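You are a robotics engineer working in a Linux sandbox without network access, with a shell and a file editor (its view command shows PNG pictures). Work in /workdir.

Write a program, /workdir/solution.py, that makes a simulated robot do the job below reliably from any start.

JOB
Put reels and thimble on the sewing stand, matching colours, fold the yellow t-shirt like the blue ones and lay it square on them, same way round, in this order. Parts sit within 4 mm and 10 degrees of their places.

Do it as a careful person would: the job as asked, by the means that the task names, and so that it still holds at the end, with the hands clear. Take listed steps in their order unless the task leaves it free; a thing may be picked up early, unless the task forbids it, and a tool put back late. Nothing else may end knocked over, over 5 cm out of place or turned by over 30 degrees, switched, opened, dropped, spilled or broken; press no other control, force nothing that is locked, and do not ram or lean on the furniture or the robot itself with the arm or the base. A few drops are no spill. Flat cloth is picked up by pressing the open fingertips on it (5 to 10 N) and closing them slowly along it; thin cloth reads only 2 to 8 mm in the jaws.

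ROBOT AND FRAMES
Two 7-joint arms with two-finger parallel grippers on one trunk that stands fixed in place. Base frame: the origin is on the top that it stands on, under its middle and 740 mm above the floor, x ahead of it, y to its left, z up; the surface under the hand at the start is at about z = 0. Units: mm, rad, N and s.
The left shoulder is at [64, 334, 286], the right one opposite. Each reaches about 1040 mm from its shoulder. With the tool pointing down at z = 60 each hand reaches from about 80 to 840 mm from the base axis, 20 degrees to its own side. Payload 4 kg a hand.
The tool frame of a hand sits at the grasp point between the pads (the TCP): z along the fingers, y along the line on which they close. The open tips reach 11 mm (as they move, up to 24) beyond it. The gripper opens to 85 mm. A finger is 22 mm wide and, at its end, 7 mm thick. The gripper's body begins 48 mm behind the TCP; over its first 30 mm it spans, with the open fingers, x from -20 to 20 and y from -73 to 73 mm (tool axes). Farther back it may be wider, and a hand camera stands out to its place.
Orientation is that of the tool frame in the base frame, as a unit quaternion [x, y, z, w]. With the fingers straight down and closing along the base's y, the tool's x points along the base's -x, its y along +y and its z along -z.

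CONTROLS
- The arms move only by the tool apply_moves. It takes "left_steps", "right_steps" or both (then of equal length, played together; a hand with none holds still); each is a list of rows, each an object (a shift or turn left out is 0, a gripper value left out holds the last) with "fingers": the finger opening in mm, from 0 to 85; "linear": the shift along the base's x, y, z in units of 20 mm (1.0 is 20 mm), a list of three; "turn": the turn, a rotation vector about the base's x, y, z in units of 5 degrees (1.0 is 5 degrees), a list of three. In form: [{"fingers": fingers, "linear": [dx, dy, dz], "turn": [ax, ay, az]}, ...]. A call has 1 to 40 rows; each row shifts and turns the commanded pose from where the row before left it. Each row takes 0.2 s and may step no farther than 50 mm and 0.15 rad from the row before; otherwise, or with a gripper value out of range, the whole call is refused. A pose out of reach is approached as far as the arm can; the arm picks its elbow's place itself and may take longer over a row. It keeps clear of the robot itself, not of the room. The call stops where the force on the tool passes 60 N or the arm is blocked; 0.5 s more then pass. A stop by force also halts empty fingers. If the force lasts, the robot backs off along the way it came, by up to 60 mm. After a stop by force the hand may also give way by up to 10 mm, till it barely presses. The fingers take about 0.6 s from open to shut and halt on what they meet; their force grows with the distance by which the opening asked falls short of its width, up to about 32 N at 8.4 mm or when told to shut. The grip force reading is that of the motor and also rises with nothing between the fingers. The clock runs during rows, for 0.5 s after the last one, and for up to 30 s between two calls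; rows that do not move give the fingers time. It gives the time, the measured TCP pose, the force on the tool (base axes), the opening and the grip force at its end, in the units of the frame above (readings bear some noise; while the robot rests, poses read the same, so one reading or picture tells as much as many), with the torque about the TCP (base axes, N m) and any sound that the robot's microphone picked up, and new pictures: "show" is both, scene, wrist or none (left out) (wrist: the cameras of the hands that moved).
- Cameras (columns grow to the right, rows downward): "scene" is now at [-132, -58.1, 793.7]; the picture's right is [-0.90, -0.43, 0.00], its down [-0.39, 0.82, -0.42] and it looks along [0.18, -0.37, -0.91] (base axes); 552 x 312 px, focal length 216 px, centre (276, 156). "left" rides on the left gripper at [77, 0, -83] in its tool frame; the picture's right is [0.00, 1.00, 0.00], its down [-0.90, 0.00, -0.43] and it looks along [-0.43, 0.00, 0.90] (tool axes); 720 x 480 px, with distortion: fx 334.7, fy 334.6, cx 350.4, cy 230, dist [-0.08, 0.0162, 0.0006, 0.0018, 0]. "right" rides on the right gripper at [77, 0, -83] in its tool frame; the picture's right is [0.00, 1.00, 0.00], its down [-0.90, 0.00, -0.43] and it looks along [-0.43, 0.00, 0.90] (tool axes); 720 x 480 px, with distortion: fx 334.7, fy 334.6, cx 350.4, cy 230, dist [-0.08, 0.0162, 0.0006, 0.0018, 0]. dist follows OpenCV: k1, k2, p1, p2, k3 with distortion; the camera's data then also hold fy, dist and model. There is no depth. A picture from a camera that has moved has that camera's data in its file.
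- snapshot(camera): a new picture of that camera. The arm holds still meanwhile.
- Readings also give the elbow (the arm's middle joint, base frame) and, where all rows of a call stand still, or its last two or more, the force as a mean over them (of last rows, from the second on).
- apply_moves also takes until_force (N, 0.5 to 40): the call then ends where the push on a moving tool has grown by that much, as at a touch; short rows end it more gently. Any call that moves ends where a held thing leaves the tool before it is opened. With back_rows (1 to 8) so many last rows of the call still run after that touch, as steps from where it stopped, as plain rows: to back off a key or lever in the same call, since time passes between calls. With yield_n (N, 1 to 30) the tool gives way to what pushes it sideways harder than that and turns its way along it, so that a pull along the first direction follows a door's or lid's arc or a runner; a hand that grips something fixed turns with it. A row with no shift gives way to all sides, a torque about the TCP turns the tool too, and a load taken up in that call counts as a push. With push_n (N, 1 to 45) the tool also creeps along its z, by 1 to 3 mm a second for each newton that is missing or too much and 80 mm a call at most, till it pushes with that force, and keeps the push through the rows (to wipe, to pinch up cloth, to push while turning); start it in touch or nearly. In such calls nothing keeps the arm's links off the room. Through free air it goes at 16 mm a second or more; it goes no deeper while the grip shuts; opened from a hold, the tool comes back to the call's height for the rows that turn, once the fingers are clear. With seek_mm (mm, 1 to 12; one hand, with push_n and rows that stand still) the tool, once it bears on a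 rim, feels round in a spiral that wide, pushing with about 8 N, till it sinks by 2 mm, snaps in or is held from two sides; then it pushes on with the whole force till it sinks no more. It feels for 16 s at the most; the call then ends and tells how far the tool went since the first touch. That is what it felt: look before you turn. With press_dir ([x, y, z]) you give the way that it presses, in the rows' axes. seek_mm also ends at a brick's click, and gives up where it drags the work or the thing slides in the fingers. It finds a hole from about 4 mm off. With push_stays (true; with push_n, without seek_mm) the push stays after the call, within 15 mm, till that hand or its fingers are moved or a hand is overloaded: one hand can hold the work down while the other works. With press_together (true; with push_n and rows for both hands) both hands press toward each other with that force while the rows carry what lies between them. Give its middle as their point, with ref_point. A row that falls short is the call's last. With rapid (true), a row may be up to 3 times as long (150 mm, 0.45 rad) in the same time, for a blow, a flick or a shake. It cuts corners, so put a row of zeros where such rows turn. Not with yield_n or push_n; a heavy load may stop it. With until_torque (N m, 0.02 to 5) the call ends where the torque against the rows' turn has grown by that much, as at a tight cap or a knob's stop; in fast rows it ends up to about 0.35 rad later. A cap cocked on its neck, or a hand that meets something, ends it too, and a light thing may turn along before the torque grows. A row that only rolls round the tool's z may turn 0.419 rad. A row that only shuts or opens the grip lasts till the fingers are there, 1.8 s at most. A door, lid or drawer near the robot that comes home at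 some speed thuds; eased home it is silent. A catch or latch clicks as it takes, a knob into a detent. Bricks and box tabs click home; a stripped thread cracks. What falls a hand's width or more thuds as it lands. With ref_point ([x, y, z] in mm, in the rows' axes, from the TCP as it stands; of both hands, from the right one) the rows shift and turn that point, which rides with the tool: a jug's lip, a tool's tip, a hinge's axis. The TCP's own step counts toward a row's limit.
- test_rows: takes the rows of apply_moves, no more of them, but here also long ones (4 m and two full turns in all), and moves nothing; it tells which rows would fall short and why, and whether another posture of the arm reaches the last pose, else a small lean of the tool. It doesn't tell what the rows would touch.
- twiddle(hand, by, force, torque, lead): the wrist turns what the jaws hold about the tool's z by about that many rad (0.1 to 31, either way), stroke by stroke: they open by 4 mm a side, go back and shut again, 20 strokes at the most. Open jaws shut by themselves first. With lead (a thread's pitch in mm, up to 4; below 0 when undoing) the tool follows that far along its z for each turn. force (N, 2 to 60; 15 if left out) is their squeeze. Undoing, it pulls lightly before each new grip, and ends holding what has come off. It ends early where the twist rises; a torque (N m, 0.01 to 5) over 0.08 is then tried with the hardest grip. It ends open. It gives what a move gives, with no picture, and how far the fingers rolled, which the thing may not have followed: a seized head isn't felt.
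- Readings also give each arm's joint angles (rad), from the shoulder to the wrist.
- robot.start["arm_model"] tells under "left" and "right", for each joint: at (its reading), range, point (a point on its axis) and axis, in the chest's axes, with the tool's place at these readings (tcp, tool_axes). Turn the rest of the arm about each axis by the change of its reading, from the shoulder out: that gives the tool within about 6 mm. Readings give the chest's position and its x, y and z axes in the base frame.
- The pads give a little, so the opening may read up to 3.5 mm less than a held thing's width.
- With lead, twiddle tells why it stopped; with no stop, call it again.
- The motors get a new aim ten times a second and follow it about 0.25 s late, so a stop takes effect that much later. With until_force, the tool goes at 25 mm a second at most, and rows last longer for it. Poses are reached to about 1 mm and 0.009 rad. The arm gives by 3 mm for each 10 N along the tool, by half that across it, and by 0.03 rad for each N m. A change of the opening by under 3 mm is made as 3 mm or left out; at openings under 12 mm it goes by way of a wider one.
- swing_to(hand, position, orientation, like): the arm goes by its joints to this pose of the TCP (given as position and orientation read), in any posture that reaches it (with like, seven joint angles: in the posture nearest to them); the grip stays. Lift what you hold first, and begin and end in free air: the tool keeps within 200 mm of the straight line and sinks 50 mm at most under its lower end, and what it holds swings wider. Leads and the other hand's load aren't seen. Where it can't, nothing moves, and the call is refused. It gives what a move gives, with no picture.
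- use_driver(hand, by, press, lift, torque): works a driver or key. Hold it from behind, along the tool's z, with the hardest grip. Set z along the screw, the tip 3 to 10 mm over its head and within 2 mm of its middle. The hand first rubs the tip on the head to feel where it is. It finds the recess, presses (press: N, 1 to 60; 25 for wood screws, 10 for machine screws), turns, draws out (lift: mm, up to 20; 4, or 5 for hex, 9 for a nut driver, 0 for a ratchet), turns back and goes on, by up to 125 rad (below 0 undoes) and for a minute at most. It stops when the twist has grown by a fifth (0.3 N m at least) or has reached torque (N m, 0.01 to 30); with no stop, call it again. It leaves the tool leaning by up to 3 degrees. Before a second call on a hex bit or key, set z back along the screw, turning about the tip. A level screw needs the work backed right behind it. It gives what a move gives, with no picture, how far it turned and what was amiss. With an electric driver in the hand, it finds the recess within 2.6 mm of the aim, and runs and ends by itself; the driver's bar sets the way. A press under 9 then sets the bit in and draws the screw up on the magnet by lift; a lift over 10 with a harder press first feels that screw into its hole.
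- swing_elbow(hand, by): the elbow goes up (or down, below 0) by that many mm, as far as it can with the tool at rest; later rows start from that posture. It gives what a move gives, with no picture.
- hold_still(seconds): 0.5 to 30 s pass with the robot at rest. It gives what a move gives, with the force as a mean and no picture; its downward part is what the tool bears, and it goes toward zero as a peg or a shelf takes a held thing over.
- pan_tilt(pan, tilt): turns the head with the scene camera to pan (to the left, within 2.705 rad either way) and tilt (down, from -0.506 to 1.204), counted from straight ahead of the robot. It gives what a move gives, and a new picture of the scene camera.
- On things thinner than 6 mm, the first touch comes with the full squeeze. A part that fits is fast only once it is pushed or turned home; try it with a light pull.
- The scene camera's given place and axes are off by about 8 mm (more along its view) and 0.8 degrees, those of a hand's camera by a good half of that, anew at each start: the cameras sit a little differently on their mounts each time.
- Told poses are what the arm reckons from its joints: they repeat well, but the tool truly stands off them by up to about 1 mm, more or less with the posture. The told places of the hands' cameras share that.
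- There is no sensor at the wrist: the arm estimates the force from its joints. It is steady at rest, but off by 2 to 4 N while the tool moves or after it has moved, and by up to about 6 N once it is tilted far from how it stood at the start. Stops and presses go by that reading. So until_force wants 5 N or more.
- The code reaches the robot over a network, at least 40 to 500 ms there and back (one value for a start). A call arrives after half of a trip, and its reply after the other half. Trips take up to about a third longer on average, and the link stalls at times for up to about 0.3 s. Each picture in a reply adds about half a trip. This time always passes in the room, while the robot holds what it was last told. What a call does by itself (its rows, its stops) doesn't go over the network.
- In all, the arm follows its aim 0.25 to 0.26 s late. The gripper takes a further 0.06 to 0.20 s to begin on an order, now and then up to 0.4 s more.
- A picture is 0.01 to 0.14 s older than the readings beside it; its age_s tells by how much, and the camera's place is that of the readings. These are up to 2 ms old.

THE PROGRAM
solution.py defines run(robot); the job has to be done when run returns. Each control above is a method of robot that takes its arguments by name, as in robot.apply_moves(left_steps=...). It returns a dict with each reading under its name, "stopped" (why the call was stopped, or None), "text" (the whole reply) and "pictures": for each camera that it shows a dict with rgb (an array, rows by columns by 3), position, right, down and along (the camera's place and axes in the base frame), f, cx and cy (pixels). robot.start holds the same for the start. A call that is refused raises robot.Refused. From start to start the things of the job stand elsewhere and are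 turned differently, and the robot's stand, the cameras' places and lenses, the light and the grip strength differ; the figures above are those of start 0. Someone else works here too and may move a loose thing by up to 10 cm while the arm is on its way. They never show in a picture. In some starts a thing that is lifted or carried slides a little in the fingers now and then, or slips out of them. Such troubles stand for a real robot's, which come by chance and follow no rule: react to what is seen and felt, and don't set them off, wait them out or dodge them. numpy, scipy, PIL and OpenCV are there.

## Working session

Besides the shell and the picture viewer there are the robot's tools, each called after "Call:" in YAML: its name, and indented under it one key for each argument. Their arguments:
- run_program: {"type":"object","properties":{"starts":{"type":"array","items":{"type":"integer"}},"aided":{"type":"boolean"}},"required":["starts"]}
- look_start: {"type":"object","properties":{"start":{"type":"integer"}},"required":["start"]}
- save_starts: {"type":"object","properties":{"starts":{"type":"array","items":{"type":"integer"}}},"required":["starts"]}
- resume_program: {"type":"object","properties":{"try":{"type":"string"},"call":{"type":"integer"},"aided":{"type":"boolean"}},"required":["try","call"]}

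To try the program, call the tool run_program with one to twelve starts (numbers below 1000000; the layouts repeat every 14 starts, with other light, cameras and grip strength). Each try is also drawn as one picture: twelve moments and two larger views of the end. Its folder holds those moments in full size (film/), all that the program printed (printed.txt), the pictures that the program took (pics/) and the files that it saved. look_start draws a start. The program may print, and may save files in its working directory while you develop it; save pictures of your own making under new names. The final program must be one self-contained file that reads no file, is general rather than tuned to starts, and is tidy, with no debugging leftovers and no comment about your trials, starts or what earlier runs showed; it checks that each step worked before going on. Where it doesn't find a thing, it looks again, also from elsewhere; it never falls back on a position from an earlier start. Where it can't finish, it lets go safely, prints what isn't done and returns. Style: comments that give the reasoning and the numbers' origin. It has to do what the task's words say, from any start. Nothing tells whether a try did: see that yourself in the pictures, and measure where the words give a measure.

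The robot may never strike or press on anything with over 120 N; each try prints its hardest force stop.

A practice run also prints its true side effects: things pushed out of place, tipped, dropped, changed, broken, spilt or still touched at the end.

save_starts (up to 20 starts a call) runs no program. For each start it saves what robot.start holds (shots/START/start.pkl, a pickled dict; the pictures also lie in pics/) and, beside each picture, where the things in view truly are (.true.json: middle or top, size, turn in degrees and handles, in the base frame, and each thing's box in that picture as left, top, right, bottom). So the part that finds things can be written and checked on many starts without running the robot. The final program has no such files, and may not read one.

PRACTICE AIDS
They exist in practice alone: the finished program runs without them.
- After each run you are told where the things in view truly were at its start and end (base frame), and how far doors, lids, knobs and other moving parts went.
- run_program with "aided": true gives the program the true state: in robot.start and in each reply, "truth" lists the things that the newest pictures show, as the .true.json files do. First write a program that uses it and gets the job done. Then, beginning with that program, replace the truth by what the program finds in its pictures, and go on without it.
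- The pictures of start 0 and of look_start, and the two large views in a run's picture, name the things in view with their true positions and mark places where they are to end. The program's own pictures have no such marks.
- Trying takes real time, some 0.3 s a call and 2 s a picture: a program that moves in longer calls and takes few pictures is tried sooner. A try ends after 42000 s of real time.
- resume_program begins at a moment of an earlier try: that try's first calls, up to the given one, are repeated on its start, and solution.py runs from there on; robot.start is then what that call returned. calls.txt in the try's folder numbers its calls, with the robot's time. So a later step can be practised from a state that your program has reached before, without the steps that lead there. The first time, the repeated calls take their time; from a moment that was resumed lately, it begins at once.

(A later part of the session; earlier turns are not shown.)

```bash
cd /workdir && wc -l src/*.py && cat src/i_shirt.py
```

```text
   108 src/a_base.py
   387 src/b_motion.py
   233 src/c_camera.py
   288 src/d_find.py
   112 src/e_scene.py
   271 src/f_parts.py
   147 src/g_outline.py
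   160 src/h_pair.py
   333 src/i_shirt.py
    20 src/y_run.py
    53 src/z_dev.py
  2112 total


# ---------------------------------------------------------------- folding

PRM = dict(lean=0.0, open=36, half=80, slack=2, mid=33, last=22, hem=218, out=205, least=1.5)


class Folding:
    """Spreads the yellow shirt, folds its hem under, and folds its sides under while laying it on the pile.

    Every stage is a pinch with both hands, a lift and a lay; what comes next is decided anew from pictures.
    """

    def __init__(self, scene):
        self.scene, self.body, self.pair = scene, scene.body, Pair(scene)
        self.brink = scene.table.edges[1, 0] + Table.RIM - 5   # where cloth begins to bend over the front edge
        self.spots, self.pile, self.home, self.lane = scene.cloth, None, None, None
        self.stale = 0      # grows with each stage and mishap since the shirt was last taken up as a heap

    # ---- looking

    def roughly(self, name):
        """Where the pile or the shirt is thought to be.  The note is used up: if it was wrong, the top is searched."""
        if name not in self.spots:
            self.scene.note_cloth(self.scene.survey())
        self.body.room.things.pop("shirt", None)
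        if name not in self.spots:
            raise Trouble(f"the {name} is not to be seen")
        return at(self.spots.pop(name))

    def view_pile(self, spot, kind):
        z = PILE_HEIGHT + (14 if kind == YELLOW else -4)    # where the top shirt's rounded sides are widest
        return Patch([self.scene.look_at(at(spot, z), 0.0, 430, aims=(0.27, 0.27))], spot, kind, z)

    def find_pile(self, kind=BLUE):
        """Measures the pile's pose from the outline of its top shirt."""
        spot = self.roughly("pile")
        for _ in range(2):
            patch = self.view_pile(spot, kind)
            pose, score = patch.matches(lambda poses, slack: patch.fit(FOLDED, poses, slack), 14 if kind == YELLOW else 4)[0]
            log('   PILE', pose * (1, 1, 57.3), round(score, 2))
            if score > 0.45 and norm(at(patch.middle - spot)) < 50:
                return self.note_pile(pose)
            spot = patch.middle
        raise Trouble("the pile's outline is not clear")

    def note_pile(self, pose):
        spots = placed(combinations((-62, 0, 62), (-25, -78, -132, -185), [0]), pose)
        self.pile, self.spots["pile"] = pose, spots.mean(0)
        self.body.room.things["pile"] = [(x, y, 38, PILE_HEIGHT + 3) for x, y, _ in spots]

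    def look(self):
        for _ in range(3):
            spot = self.roughly("shirt")
            patch = Patch(self.scene.overlook(spot), spot, YELLOW, brink=self.brink)
            self.spots["shirt"] = patch.middle
            if norm(patch.middle - spot) < 70:
                break
        hanging = patch.rim[patch.rim[:, 0] > self.brink + 8]
        if len(hanging) > 40:
            outside = self.scene.look_at(vec(self.brink + Plan.BEND, hanging[:, 1].mean(), -40), 0.85, 330, [0])
            patch = Patch(patch.views + [outside], spot, YELLOW, brink=self.brink)
        return patch

    # ---- the pile

    def push(self, goal, kind):
        """Slides the pile till its middle is near a goal.  Two fingertips on the lower shirt's side keep it square."""
        body = self.body
        for _ in range(5):
            middle, axes = placed((0, -FOLD_LENGTH / 2, 0), self.pile), turn(UP, self.pile[2]).T[:2]
            ways = axes @ (goal - middle)
            k = np.abs(ways).argmax()
            length, along = abs(ways[k]), np.sign(ways[k]) * axes[k]
            if length < 28:
                return
            # The fingers lean so that they stay clear of a shirt on top; their corners are 10 mm ahead then.
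            touch = middle - ((FOLD_HALF, FOLD_LENGTH / 2)[k] + 12) * along
            keys = [Key(at(touch + d * along, z), leaning(bearing(along), 0.55), 85, (25, 2, 25), finger_reach(85), z > 20)
                    for d, z in ((-30, 130), (-30, 9), (length, 9), (length - 30, 9), (length - 30, 130))]
            body.room.things.pop("pile", None)
            hand = min(HANDS, key=lambda h: sum(body.posture(h, key)[1] for key in keys))
            log('   PUSH', hand, round(length), along, [round(body.posture(hand, key)[1], 2) for key in keys])
            body.make_way(hand, keys)
            body.travel(hand, keys[0])
            self.spots["pile"] = middle + length * along
            try:
                body.move({hand: keys[1:]}, step=14)
            finally:
                self.find_pile(kind)
        raise Trouble("the pile does not slide as it should")

    def prepare(self):
        """Finds the pile.  One that lies beyond an arm's foot is out of the other arm's reach (88 cm, with the
        fingers leaning by 45 degrees at its far side), so for the time of the work it is slid to the front of that foot."""
        self.find_pile()
        if self.home is None:
            self.home = self.spots["pile"]
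        near, far = sorted((at(arm.shoulder) for arm in self.body.arm.values()), key=lambda foot: norm(foot - self.home))
        if norm(far - self.home) > 880 or (abs(self.home[1]) > abs(near[1]) and self.home[0] < near[0] + 130):
            self.push(near + 255 * toward(np.sign(near[1]) * np.pi / 4), BLUE)
        self.find_lane()

    # ---- spreading

    def find_lane(self):
        """The middle of a strip of the top, along y, on which either hand can trail the shirt."""
        poses = self.scene.table.spots(20, margin=60)
        strip = placed(combinations((-90, 0, 90), np.linspace(-230, 230, 7), [30]), poses)
        gaps = np.minimum(self.body.room.gap(strip), self.scene.table.inside(strip))
        reach = self.pair.awkward(laid_out([Line(0, 0, 0, 0, 220), Line(0, 0, 0, 0, 0), Line(0, 0, 500, 0, -180)], poses))
        self.lane = poses[np.argmin(reach + ((np.maximum(50 - gaps, 0) / 50) ** 2).sum(1))]

    def free(self, points):
        """Whether cloth can be pinched there: on the flat of the top, with room for the fingers."""
        gap = self.body.room.gap
        return (self.scene.table.inside(points) > -8) & (gap(points) > 28) & (gap(points + 90 * UP) > 50)

    def approach(self, spots, opening):
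        """Brings a hand over the easiest of some (hand, spot); gives that hand and its grip."""
        body = self.body
        options = [(grip_cost(body, h, key) + 0.02 * norm(turn_between(body.axes(h), key.R)), h, key) for h, spot in spots
                   for key in [Key(spot, leaning(yaw), opening, LEVEL, BITE) for yaw in YAWS[::4]]]
        _, hand, key = cheapest(options)
        body.make_way(hand, [key])
        body.travel(hand, key._replace(p=at(key.p, 160)))
        return hand, key

    def grab(self, patch):
        """Takes the shirt anywhere, feeling for it, and from there by a corner."""
        body, spots = self.body, patch.inner(0)[::7]
        room = np.minimum(patch.depth(spots), 30) + 0.3 * np.minimum(body.room.gap(spots), 130)
        spot = spots[np.argmax(room - 0.02 * norm(spots - self.lane) + np.minimum(self.scene.table.inside(spots), 0))]
        hand, key = self.approach([(h, at(spot, 50 if body.room.gap(spot) > 0 else 115)) for h in HANDS], 45)
        body.move({hand: key})
        body.shift({hand: -min(key.p[2], 75) * UP}, step=5, until_force=12)
        body.grip([hand], 0)
        if not self.pair.holds(hand):
            raise Trouble("the fingers shut on nothing")
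        return self.trail(hand, 330)

    def trail(self, hand, length):
        """Lets the shirt hang from one hand and draws it along the lane; the other hand takes its far end."""
        body, other = self.body, OTHER[hand]

        def keys(*rows, ahead=0):
            return [Key(at(self.lane + ahead * X + SIDE[hand] * along * Y, z), DOWN, fingers, LOOSE, BITE) for along, z, fingers in rows]

        self.spots["shirt"] = self.lane
        if body.position(hand)[2] < 200 and norm(at(body.position(hand) - self.lane) * (3, 1, 0)) > 330:
            body.move({hand: Key(at(body.position(hand), 260), None, None, LOOSE)})  # or it would sweep over other things
        body.move({hand: keys((40, max(length - 170, 240), None)), other: keys((-200, 240, None), ahead=25)})
        reply = body.move({hand: keys((-200, length + 30, None), (40, length - 110, None), (270, 170, None)),
                           other: keys((-450, 330, 85), (-300, 280, 85), (-120, 220, 85), ahead=50)}, show="wrist")
        points = Patch([self.scene.eyes.view(other, reply["pictures"][other])], self.lane, YELLOW).inner(0)
        away = norm(points - at(body.position(hand))) * ((points - body.position(hand))[:, 1] * SIDE[hand] < 0)
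        end = at(points[away > away.max() - 8].mean(0))
        inward = unit(at(body.position(hand) - end))
        self.pair.pinch({other: Key(end + 5 * inward, leaning(bearing(inward) - SIDE[hand] * np.pi / 2), 30, LEVEL, BITE)})
        return other

    def aloft(self, half):
        return Line(*self.lane[:2], 330, 0, half)

    def stretch(self):
        """Pulls the hands apart till the cloth between them is taut; gives its length."""
        self.body.shift({h: SIDE[h] * max(280 - self.pair.line().half, 1) * Y for h in HANDS}, step=4, until_force=6)
        log('   LENGTH', round(2 * self.pair.line().half))
        return 2 * self.pair.line().half

    def spread(self, hand):
        """Goes from corner to lowest corner till the hands span the shirt, and lays it down.

        A span of 485 mm or more is its diagonal, which shows collar and sleeves, or runs from cuff to cuff.
        """
        self.pair.yaws = dict.fromkeys(HANDS, 0.0)
        for _ in range(3):
            hand = self.trail(hand, 500)
            self.body.move(self.pair.keys([self.aloft(self.pair.line().half - 5)]))
            if self.stretch() > 485:
                break
        self.draw_in(cuffs=False)

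    def spread_from(self, spots):
        hand, key = self.approach(spots, 30)
        self.pair.pinch({hand: key})
        self.spread(hand)

    def draw_in(self, cuffs):
        """Lays the stretched shirt down toward the robot."""
        pair, options = self.pair, []
        # Where the top is narrow, a hem may hang over its edge; collar and sleeves must not, so the rest is heaped.
        for height in (25, 68) if cuffs else (25, 68, 105):
            way = ((-380 - 20 * cuffs, 355 + 20 * cuffs), (-270 - 15 * cuffs, 230 + 15 * cuffs), (0, height), (0, min(height, 68)))
            path = [Line(0, y, z, -np.pi / 2, pair.line().half - 12) for y, z in way]
            sites = (pair.sites(path, [(-350, 160, 0), (-130, 160, 0), (-70, 215, 15), (10, 240, 25)], 0.9) if cuffs
                     else pair.sites(path, [(height - 310, 140, 15), (-60, 240, 10), (10, 250, 10)]))
            options += [(cost + height / 20, laid_out(path, site)) for cost, site in sites]
        best = (np.inf, None)
        for cost, lines in sorted(options, key=lambda option: option[0]):
            best = cheapest([best, (cost + self.body.effort(pair.keys(lines[:3]), best[0] - cost), lines)])
        lines = best[1]
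        log('   SITE', vec(*[o[0] for o in options]), round(best[0], 1), lines[-2])
        self.spots["shirt"] = at(0.38 * lines[0] + 0.62 * lines[-1])
        pair.lay(pair.sweep(pair.line(), lines[0]), lines)

    def flatten(self, patch, pose, face):
        """Hung from its sleeves and drawn in, the shirt lies flat; front up, if its right sleeve is in the right hand."""
        def cuffs(out):
            return {h: cuff for h in HANDS if (cuff := patch.cuff(pose, face * SIDE[h] * out, self.free)) is not None}

        pair, holds, fold = self.pair, cuffs(PRM['out']), None
        if not holds:
            raise Trouble("neither sleeve lies free")
        log('   CUFFS', face, {h: np.int_(seen_from(p, pose))[:2].tolist() for h, p in holds.items()})
        if len(holds) == 2 and abs((take := line_through(*holds.values())).angle) < 2.2:
            cost, *fold = pair.plan([(vec(*take), np.array([self.aloft(take.half - 5)]))], patch.middle, 6 + 2 * self.stale, twist=0)
            log('   CHOSEN', round(cost, 1), round(take.angle, 2))
        if not fold:
            # The arms would have to cross.  Hung from one cuff, though, the shirt offers the other hand its other side.
            return self.spread_from(cuffs(290).items())
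        pair.yaws = fold[0]
        pair.take(take, 30)
        self.body.move(pair.keys(pair.route(take, patch.middle, fold[2][0])))
        return self.draw_in(cuffs=True) if self.stretch() > 300 else self.spread("left")

    # ---- folding

    def fold(self, middle, opening, least, yaws, take, lines):
        self.pair.yaws = yaws
        self.pair.take(Line(*take), opening, least)
        self.spots["shirt"] = at(0.33 * lines[0] + 0.67 * lines[-1])
        self.pair.lay(self.pair.route(take, middle, lines[0]), lines)

    def halve(self, pose, corners):
        """Lifts the flat shirt across its middle and lays it down with the hem half under the collar half."""
        order, hem = 1 if np.sin(pose[2]) < 0 else -1, PRM['hem']
        take = laid_out([line_through(*(corners + hem * Y)[::order])], pose)[0]
        path = [Line(0, y, z, order * np.pi / 2, take[4] - PRM['slack']) for y, z in ((hem + 85, hem + 25), (hem - 25, hem - 40), (0, 22))]
        middle, best = placed((0, hem, 0), pose), (np.inf,)
        for cost, site in sorted(self.pair.sites(path, [(-12, 160, 0), (60, 215, 10), (180, 175, 0), (hem, 100, 0)]), key=lambda option: option[0]):
            effort, *fold = self.pair.plan([(take, laid_out(path, site))], middle, best[0] - cost)
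            if fold:
                neck = vec(*placed((0, FOLD_LENGTH, 0), site)[:2], site[2])
                after = self.plan_sides(neck, lambda x: -FOLD_LENGTH, best[0] - cost - effort)[0]
                best = cheapest([best, (cost + effort + after, fold)])
                log('   OPTION', site * (1, 1, 57.3), vec(cost, effort, after))
        log('   CHOSEN', round(best[0], 1), vec(*best[1][0].values()), best[1][2][-1][[0, 1, 3]])
        self.fold(middle, PRM['mid'], 1.5, *best[1])

    def plan_sides(self, pose, bottom_at, bound=np.inf):
        """A plan to lift the halved shirt along the line of one side fold and lay it on the pile, both sides under."""
        half, folds = PRM['half'], []
        way = [(150, 360, 0), (90, 272, 0), (-28, 258, 0), (-97, 187, 0), (-40, 135, 0), (20, 78, 0.5), (60, 52, 1), (half, PRM['last'], 1)]
        for side, order in combinations((1, -1), (1, -1)):
            bottom = bottom_at(side * half)
            target = vec(*placed((0, -(bottom + FOLD_LENGTH) / 2 + 2, 0), self.pile)[:2], self.pile[2])

            def line(x, z, lean):
                spots = [vec(side * x, y, z) for y in (min(-34, 383 + 2 * bottom), bottom + 16)]
                return line_through(*spots[::int(order)], -side * lean * PRM['lean'] * X)

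            lines = laid_out([line(x, PILE_HEIGHT + z, lean) for x, z, lean in way], target)
            lines[:-1, 4] -= 2
            folds.append((laid_out([line(half, 0, 0)], pose)[0], lines))
        return self.pair.plan(folds, placed((0, -110, 0), pose), bound)

    def finish(self, patch, pose):
        cost, *fold = self.plan_sides(pose, lambda x: patch.span(pose, [x])[1][0])
        log('   CHOSEN', round(cost, 1), vec(*fold[0].values()), fold[1][[0, 1, 3]], fold[2][-1][[0, 1, 3]])
        self.fold(placed((0, -110, 0), pose), PRM['open'], PRM['least'], *fold)

    # ---- the whole

    def neat(self):
        """Whether the shirt lies on the pile as asked."""
        patch = self.view_pile(placed((0, -FOLD_LENGTH / 2, 0), self.pile), YELLOW)
        self.spots["shirt"], flaws = patch.middle, patch.flaws(self.pile)
        log('   NEAT', {k: round(float(v), 2) for k, v in flaws.items()})
        return max(flaws.values()) < 1

    def advance(self):
        """Takes the shirt one stage on from how it lies; tells whether it is done."""
        if self.lane is None:
            self.prepare()
        patch = self.look()
        self.stale += 1
        if self.stale > 9 or patch.area < 55000:    # a heap; the halved shirt covers 75000 square mm
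            self.stale = 0
            self.spread(self.grab(patch))
            return False
        pose, face = patch.collar()
        if face > 0 and (halved := patch.halved(pose)) is not None:
            self.find_pile()
            self.finish(patch, halved)
            self.stale = 9
            return self.body.persist(self.neat)
        if face >= 0 and (waist := patch.waist()):
            self.halve(*waist)
        elif face:
            self.flatten(patch, pose, face)
        else:
            self.spread_from([(h, patch.sleeve(self.free)) for h in HANDS])
        return False

    def put_down(self):
        """Lowers the shirt, if it hangs, onto the lane and lets go.  Only one hand keeps it, so it cannot be torn."""
        body = self.body
        keeps = sorted((h for h in HANDS if self.pair.holds(h) and body.position(h)[2] > 80), key=lambda h: h in body.jammed)[:1]
        with suppress(Trouble):
            body.grip([h for h in HANDS if h not in keeps], 30)
            if keeps:
                self.spots["shirt"] = self.lane
                body.persist(lambda: body.move({h: [Key(at(self.lane + SIDE[h] * 120 * Y, z), DOWN, None, LOOSE)
                                                    for z in (300, 70 if h in keeps else 300)] for h in HANDS}))
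        with suppress(Trouble):
            self.pair.let_go(HANDS)

    def run(self):
        """Tells whether the shirt ends folded on the pile."""
        done = False
        for _ in range(40):
            try:
                self.body.unjam()
                if done := self.advance():
                    break
            except Trouble as trouble:
                log('   TROUBLE', trouble)
                self.stale += 2
                self.put_down()
        if self.home is not None:
            self.body.persist(lambda: self.push(self.home, YELLOW if done else BLUE))
        return done
```

```bash
cd /workdir && cat src/g_outline.py
```

```text
# ---------------------------------------------------------------- seeing the shirts

# A shirt's frame has its origin at the back of the neck, x across and y toward the collar.
# All sizes are measured in pictures.  Outlines run clockwise.
SHIRT_LENGTH, SHIRT_HALF = 405.0, 158.0     # from the neck to the hem, and to the side
FOLD_LENGTH, FOLD_HALF = 201.0, 89.0        # the same for a folded blue shirt


def mirrored(*half):
    """An outline from the points on its side of positive x."""
    half = np.array([at(p) for p in half])
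    return np.vstack([half[::-1] * (-1, 1, 1), half])


COLLAR = mirrored((0.5, 1), (30, 4), (52, 11), (62, 2), (FOLD_HALF, -10))
FOLDED = np.vstack([COLLAR, -mirrored((FOLD_HALF, FOLD_LENGTH), (FOLD_HALF, 25))])
SLEEVE = np.array([at(p) for p in ((FOLD_HALF, -10), (150, -37), (252, -96), (202, -176), (165, -169), (167, -240))])
SKIRT = -mirrored((SHIRT_HALF, 0), (SHIRT_HALF, -180))      # counted from the middle of the hem


class Patch:
    """The largest piece of cloth of one colour, as it looks from above."""

    def __init__(self, views, middle, kind, z=4.0, brink=np.inf):
        self.views, self.plan = views, Plan(views, middle, 400, z=z, brink=brink)
        mask = self.plan.patch(self.plan.kinds & kind > 0)
        self.area = mask.sum() * self.plan.cell ** 2
        if self.area < 4000:
            raise Trouble("a shirt is not to be seen")
        cells = np.where(mask, ndimage.distance_transform_edt(mask) - 0.5, 0.5 - ndimage.distance_transform_edt(~mask))
        self.depths = np.float32(cells * self.plan.cell)
        self.rim = self.plan.contour(mask)
        self.middle = (self.rim.min(0) + self.rim.max(0)) / 2

    def depth(self, points):
        """How far inside the outline points are."""
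        return sample(self.depths, self.plan.cells(points))

    def inner(self, depth):
        return self.plan.points[self.depths > depth]

    def fit(self, corners, poses, slack):
        """Which share of an edge lies within about `slack` mm of the outline, and runs along it."""
        points, along = outline(corners, 7, closed=False)
        inner, outer = (self.depth(placed(points + d * np.cross(along, UP), poses)) for d in (3, -3))
        return (np.exp(-((inner + outer) / 2 / slack) ** 2) * np.clip((inner - outer) / 6, 0, 1) ** 2).mean(-1)

    def matches(self, score, slack, yaws=(0, 2 * np.pi)):
        """The frames, with their origins on the outline, that score best, and their scores; the best comes first."""
        poses = np.array([(*p[:2], yaw) for p in self.rim[::len(self.rim) // 300 + 1] for yaw in np.arange(*yaws, 0.08)])
        seeds = peaks(poses, score(poses, 1.8 * slack), -1, 25)[:6]
        return sorted((climb(lambda trials: score(trials, slack), seed, (7, 7, 0.08)) for seed in seeds), key=lambda fit: -fit[1])

    def collar(self, yaws=(0, 2 * np.pi)):
        """The shirt's frame, and the face that shows there: 1 is the front, -1 the back, 0 no collar."""
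        def score(poses, slack):
            # The collar's ends stand out like two horns, which chance edges lack.
            horns = (self.depth(placed(mirrored((51, 5)), poses)).min(-1)
                     - self.depth(placed(mirrored((15, 5), (69, 5)), poses)).max(-1))
            sleeves = [[self.fit((edge * (side, 1, 1))[::side], poses, 2.2 * slack)
                        for edge in (SLEEVE[:3], SLEEVE[2:4], SLEEVE[3:])] for side in (1, -1)]
            return self.fit(COLLAR, poses, slack) + 0.05 * np.clip(horns, -2, 6) + np.cbrt(np.prod(sleeves, 1)).max(0)

        fits = self.matches(score, 4, yaws)
        lines = [self.neckline(pose) if value > 0.55 else 0 for pose, value in fits]
        log('   COLLAR', *[f'{p * (1, 1, 57.3)} {v:.2f} {n:.3f};' for (p, v), n in zip(fits, lines) if v > 0.55 or v == fits[0][1]])
        if max(lines) > 0.025:
            return fits[np.argmax(lines)][0], 1
        # Chance edges score up to 0.86.
        return fits[0][0], int(fits[0][1] > 0.87) * (1 if lines[0] > 0.009 else -1)

    def neckline(self, pose):
        """How dark the best U-shaped line under the neck is: 0.04 on a smooth front, 0.004 at most on the back."""
        points = placed(np.dstack([*np.meshgrid(np.arange(-90, 91), np.arange(20, -91, -1)), np.full((111, 181), self.plan.z)]), pose)
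        view, = nearest_views(self.views, points.mean((0, 1)))
        light = cv2.GaussianBlur(sample(view.colour, view.project(points))[..., 2], (0, 0), 1.0)
        shift, sag, skew, half, power = combinations(np.arange(-6, 7, 1.5), np.arange(42, 68, 1.5), np.arange(-12, 13, 3),
                                                     (57, 61, 65), (2.2, 2.7, 3.3)).T[..., None]
        t = np.linspace(-0.88, 0.88, 45)
        curves = np.stack([90 + shift + t * half + skew * (1 - t * t), 20 + sag * (1 - np.abs(t) ** power)], -1)
        across = unit(np.gradient(curves, axis=1))[..., ::-1] * (-4, 4)
        valley = np.minimum(sample(light, curves + across), sample(light, curves - across)) - sample(light, curves)
        return np.clip(valley, -0.06, 0.06).mean(1).max()

    def span(self, pose, xs):
        """The y of the upper and of the lower edge at each x of a shirt's frame."""
        ys = np.arange(80.0, -450, -1)
        inside = self.depth(placed(combinations(xs, ys, [0]).reshape(len(xs), -1, 3), pose)) > 0
        return ys[inside.argmax(1)], ys[-1 - inside[:, ::-1].argmax(1)]

    def cuff(self, pose, out, free):
        """The free point next to a sleeve's upper edge at x = out, or None if there is none beyond the shoulder."""
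        points = self.inner(8)
        points = points[(self.depth(points) < 11) & free(points)]
        x, y, _ = seen_from(points, pose).T
        ways = np.where((x * np.sign(out) > 135) & (y > -190), np.hypot(x - out, y + 60), np.inf)
        return at(points[ways.argmin()]) if np.isfinite(ways).any() else None

    def sleeve(self, free):
        """A guess at a sleeve.  Laid down by its diagonal, the shirt runs to a point at the hem, while at
        the other end a sleeve sticks out away from the robot."""
        rim, points = self.rim[::4], self.inner(8)
        first, last = rim[list(np.unravel_index(norm(rim[:, None] - rim).argmax(), (len(rim),) * 2))]
        along = (points - (first + last) / 2) @ unit(last - first)
        along *= np.sign(along[np.abs(along) > norm(last - first) / 2 - 110].sum() + 1e-9)
        return at(points[np.argmax(along + 0.8 * points[:, 0] + 1000 * free(points))])

    def waist(self):
        """If the body lies flat, hem away from the robot: the hem's frame, and in it the hem's two ends, set 20 mm in."""
        def score(poses, slack):
            return np.cbrt(np.prod([self.fit(SKIRT[k:k + 2], poses, slack) for k in range(3)], 0))

        pose, value = self.matches(score, 9, (0.7, 2.5))[0]
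        log('   HEM', pose * (1, 1, 57.3), round(value, 2), self.area)
        if value < 0.55 or self.depth(placed(combinations((-135, 0, 135), (25, 120, 215), [0]), pose)).min() < 0:
            return None
        spots = []
        for side in (-1, 1):
            hem, edge = self.depth(placed([[(side * 130, 12, 0)] * 5, [(side * 140, y, 0) for y in range(150, 200, 10)]], pose))
            spots.append((side * (140 + np.median(edge) - 20), 12 - hem[0], 0))
        return pose, np.array(spots)

    def halved(self, pose):
        """If the hem lies folded under, with a straight fold at the right length: the frame set square to that fold."""
        xs = np.arange(-120, 121, 10)
        fold = self.span(pose, xs)[1]
        slope, offset = np.polyfit(xs, fold, 1)
        log('   HALVED', round(-offset), round(slope, 3), round(np.abs(fold - slope * xs - offset).max(), 1), pose * (1, 1, 57.3))
        if np.abs(fold - slope * xs - offset).max() > 10 or abs(slope) > 0.12 or not 192 < -offset < 219:
            return None
        return pose + (0, 0, slope)

    def flaws(self, pile):
        """By how much the outline misses each rule for a neat fold on the pile, as a share of what is allowed."""
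        rim = seen_from(self.rim, pile)[:, :2]
        off = rim - rim.mean(0)
        edges = np.array([[np.median(rim[sign * off[:, k] > np.abs(off[:, 1 - k]), k]) for k in (0, 1)] for sign in (-1, 1)])
        errors = edges - ((-FOLD_HALF, -FOLD_LENGTH), (FOLD_HALF, 2))
        necks = placed(combinations(edges[:, 0].mean() + (-10, 0, 10), edges[1, 1] + (-16, -8, 0), [0]), pile)
        lines = [self.neckline(vec(*neck[:2], pile[2])) for neck in necks]
        log('   EDGES', errors.ravel(), np.abs(edges - (rim.min(0), rim.max(0))).ravel(), np.array(lines) * 1000)
        # The job allows 25 mm and, for what sticks out, 15 mm; a fifth is kept for the error of measuring.
        return {"edges": np.abs(errors).max() / 20, "size": np.abs(errors[1] - errors[0]).max() / 20,
                "sticking out": np.abs(edges - (rim.min(0), rim.max(0) - (0, 10))).max() / 12,
                "corners": (1 - self.area / np.prod(edges[1] - edges[0])) / 0.07, "collar": 0.018 / max(*lines, 1e-3)}
```

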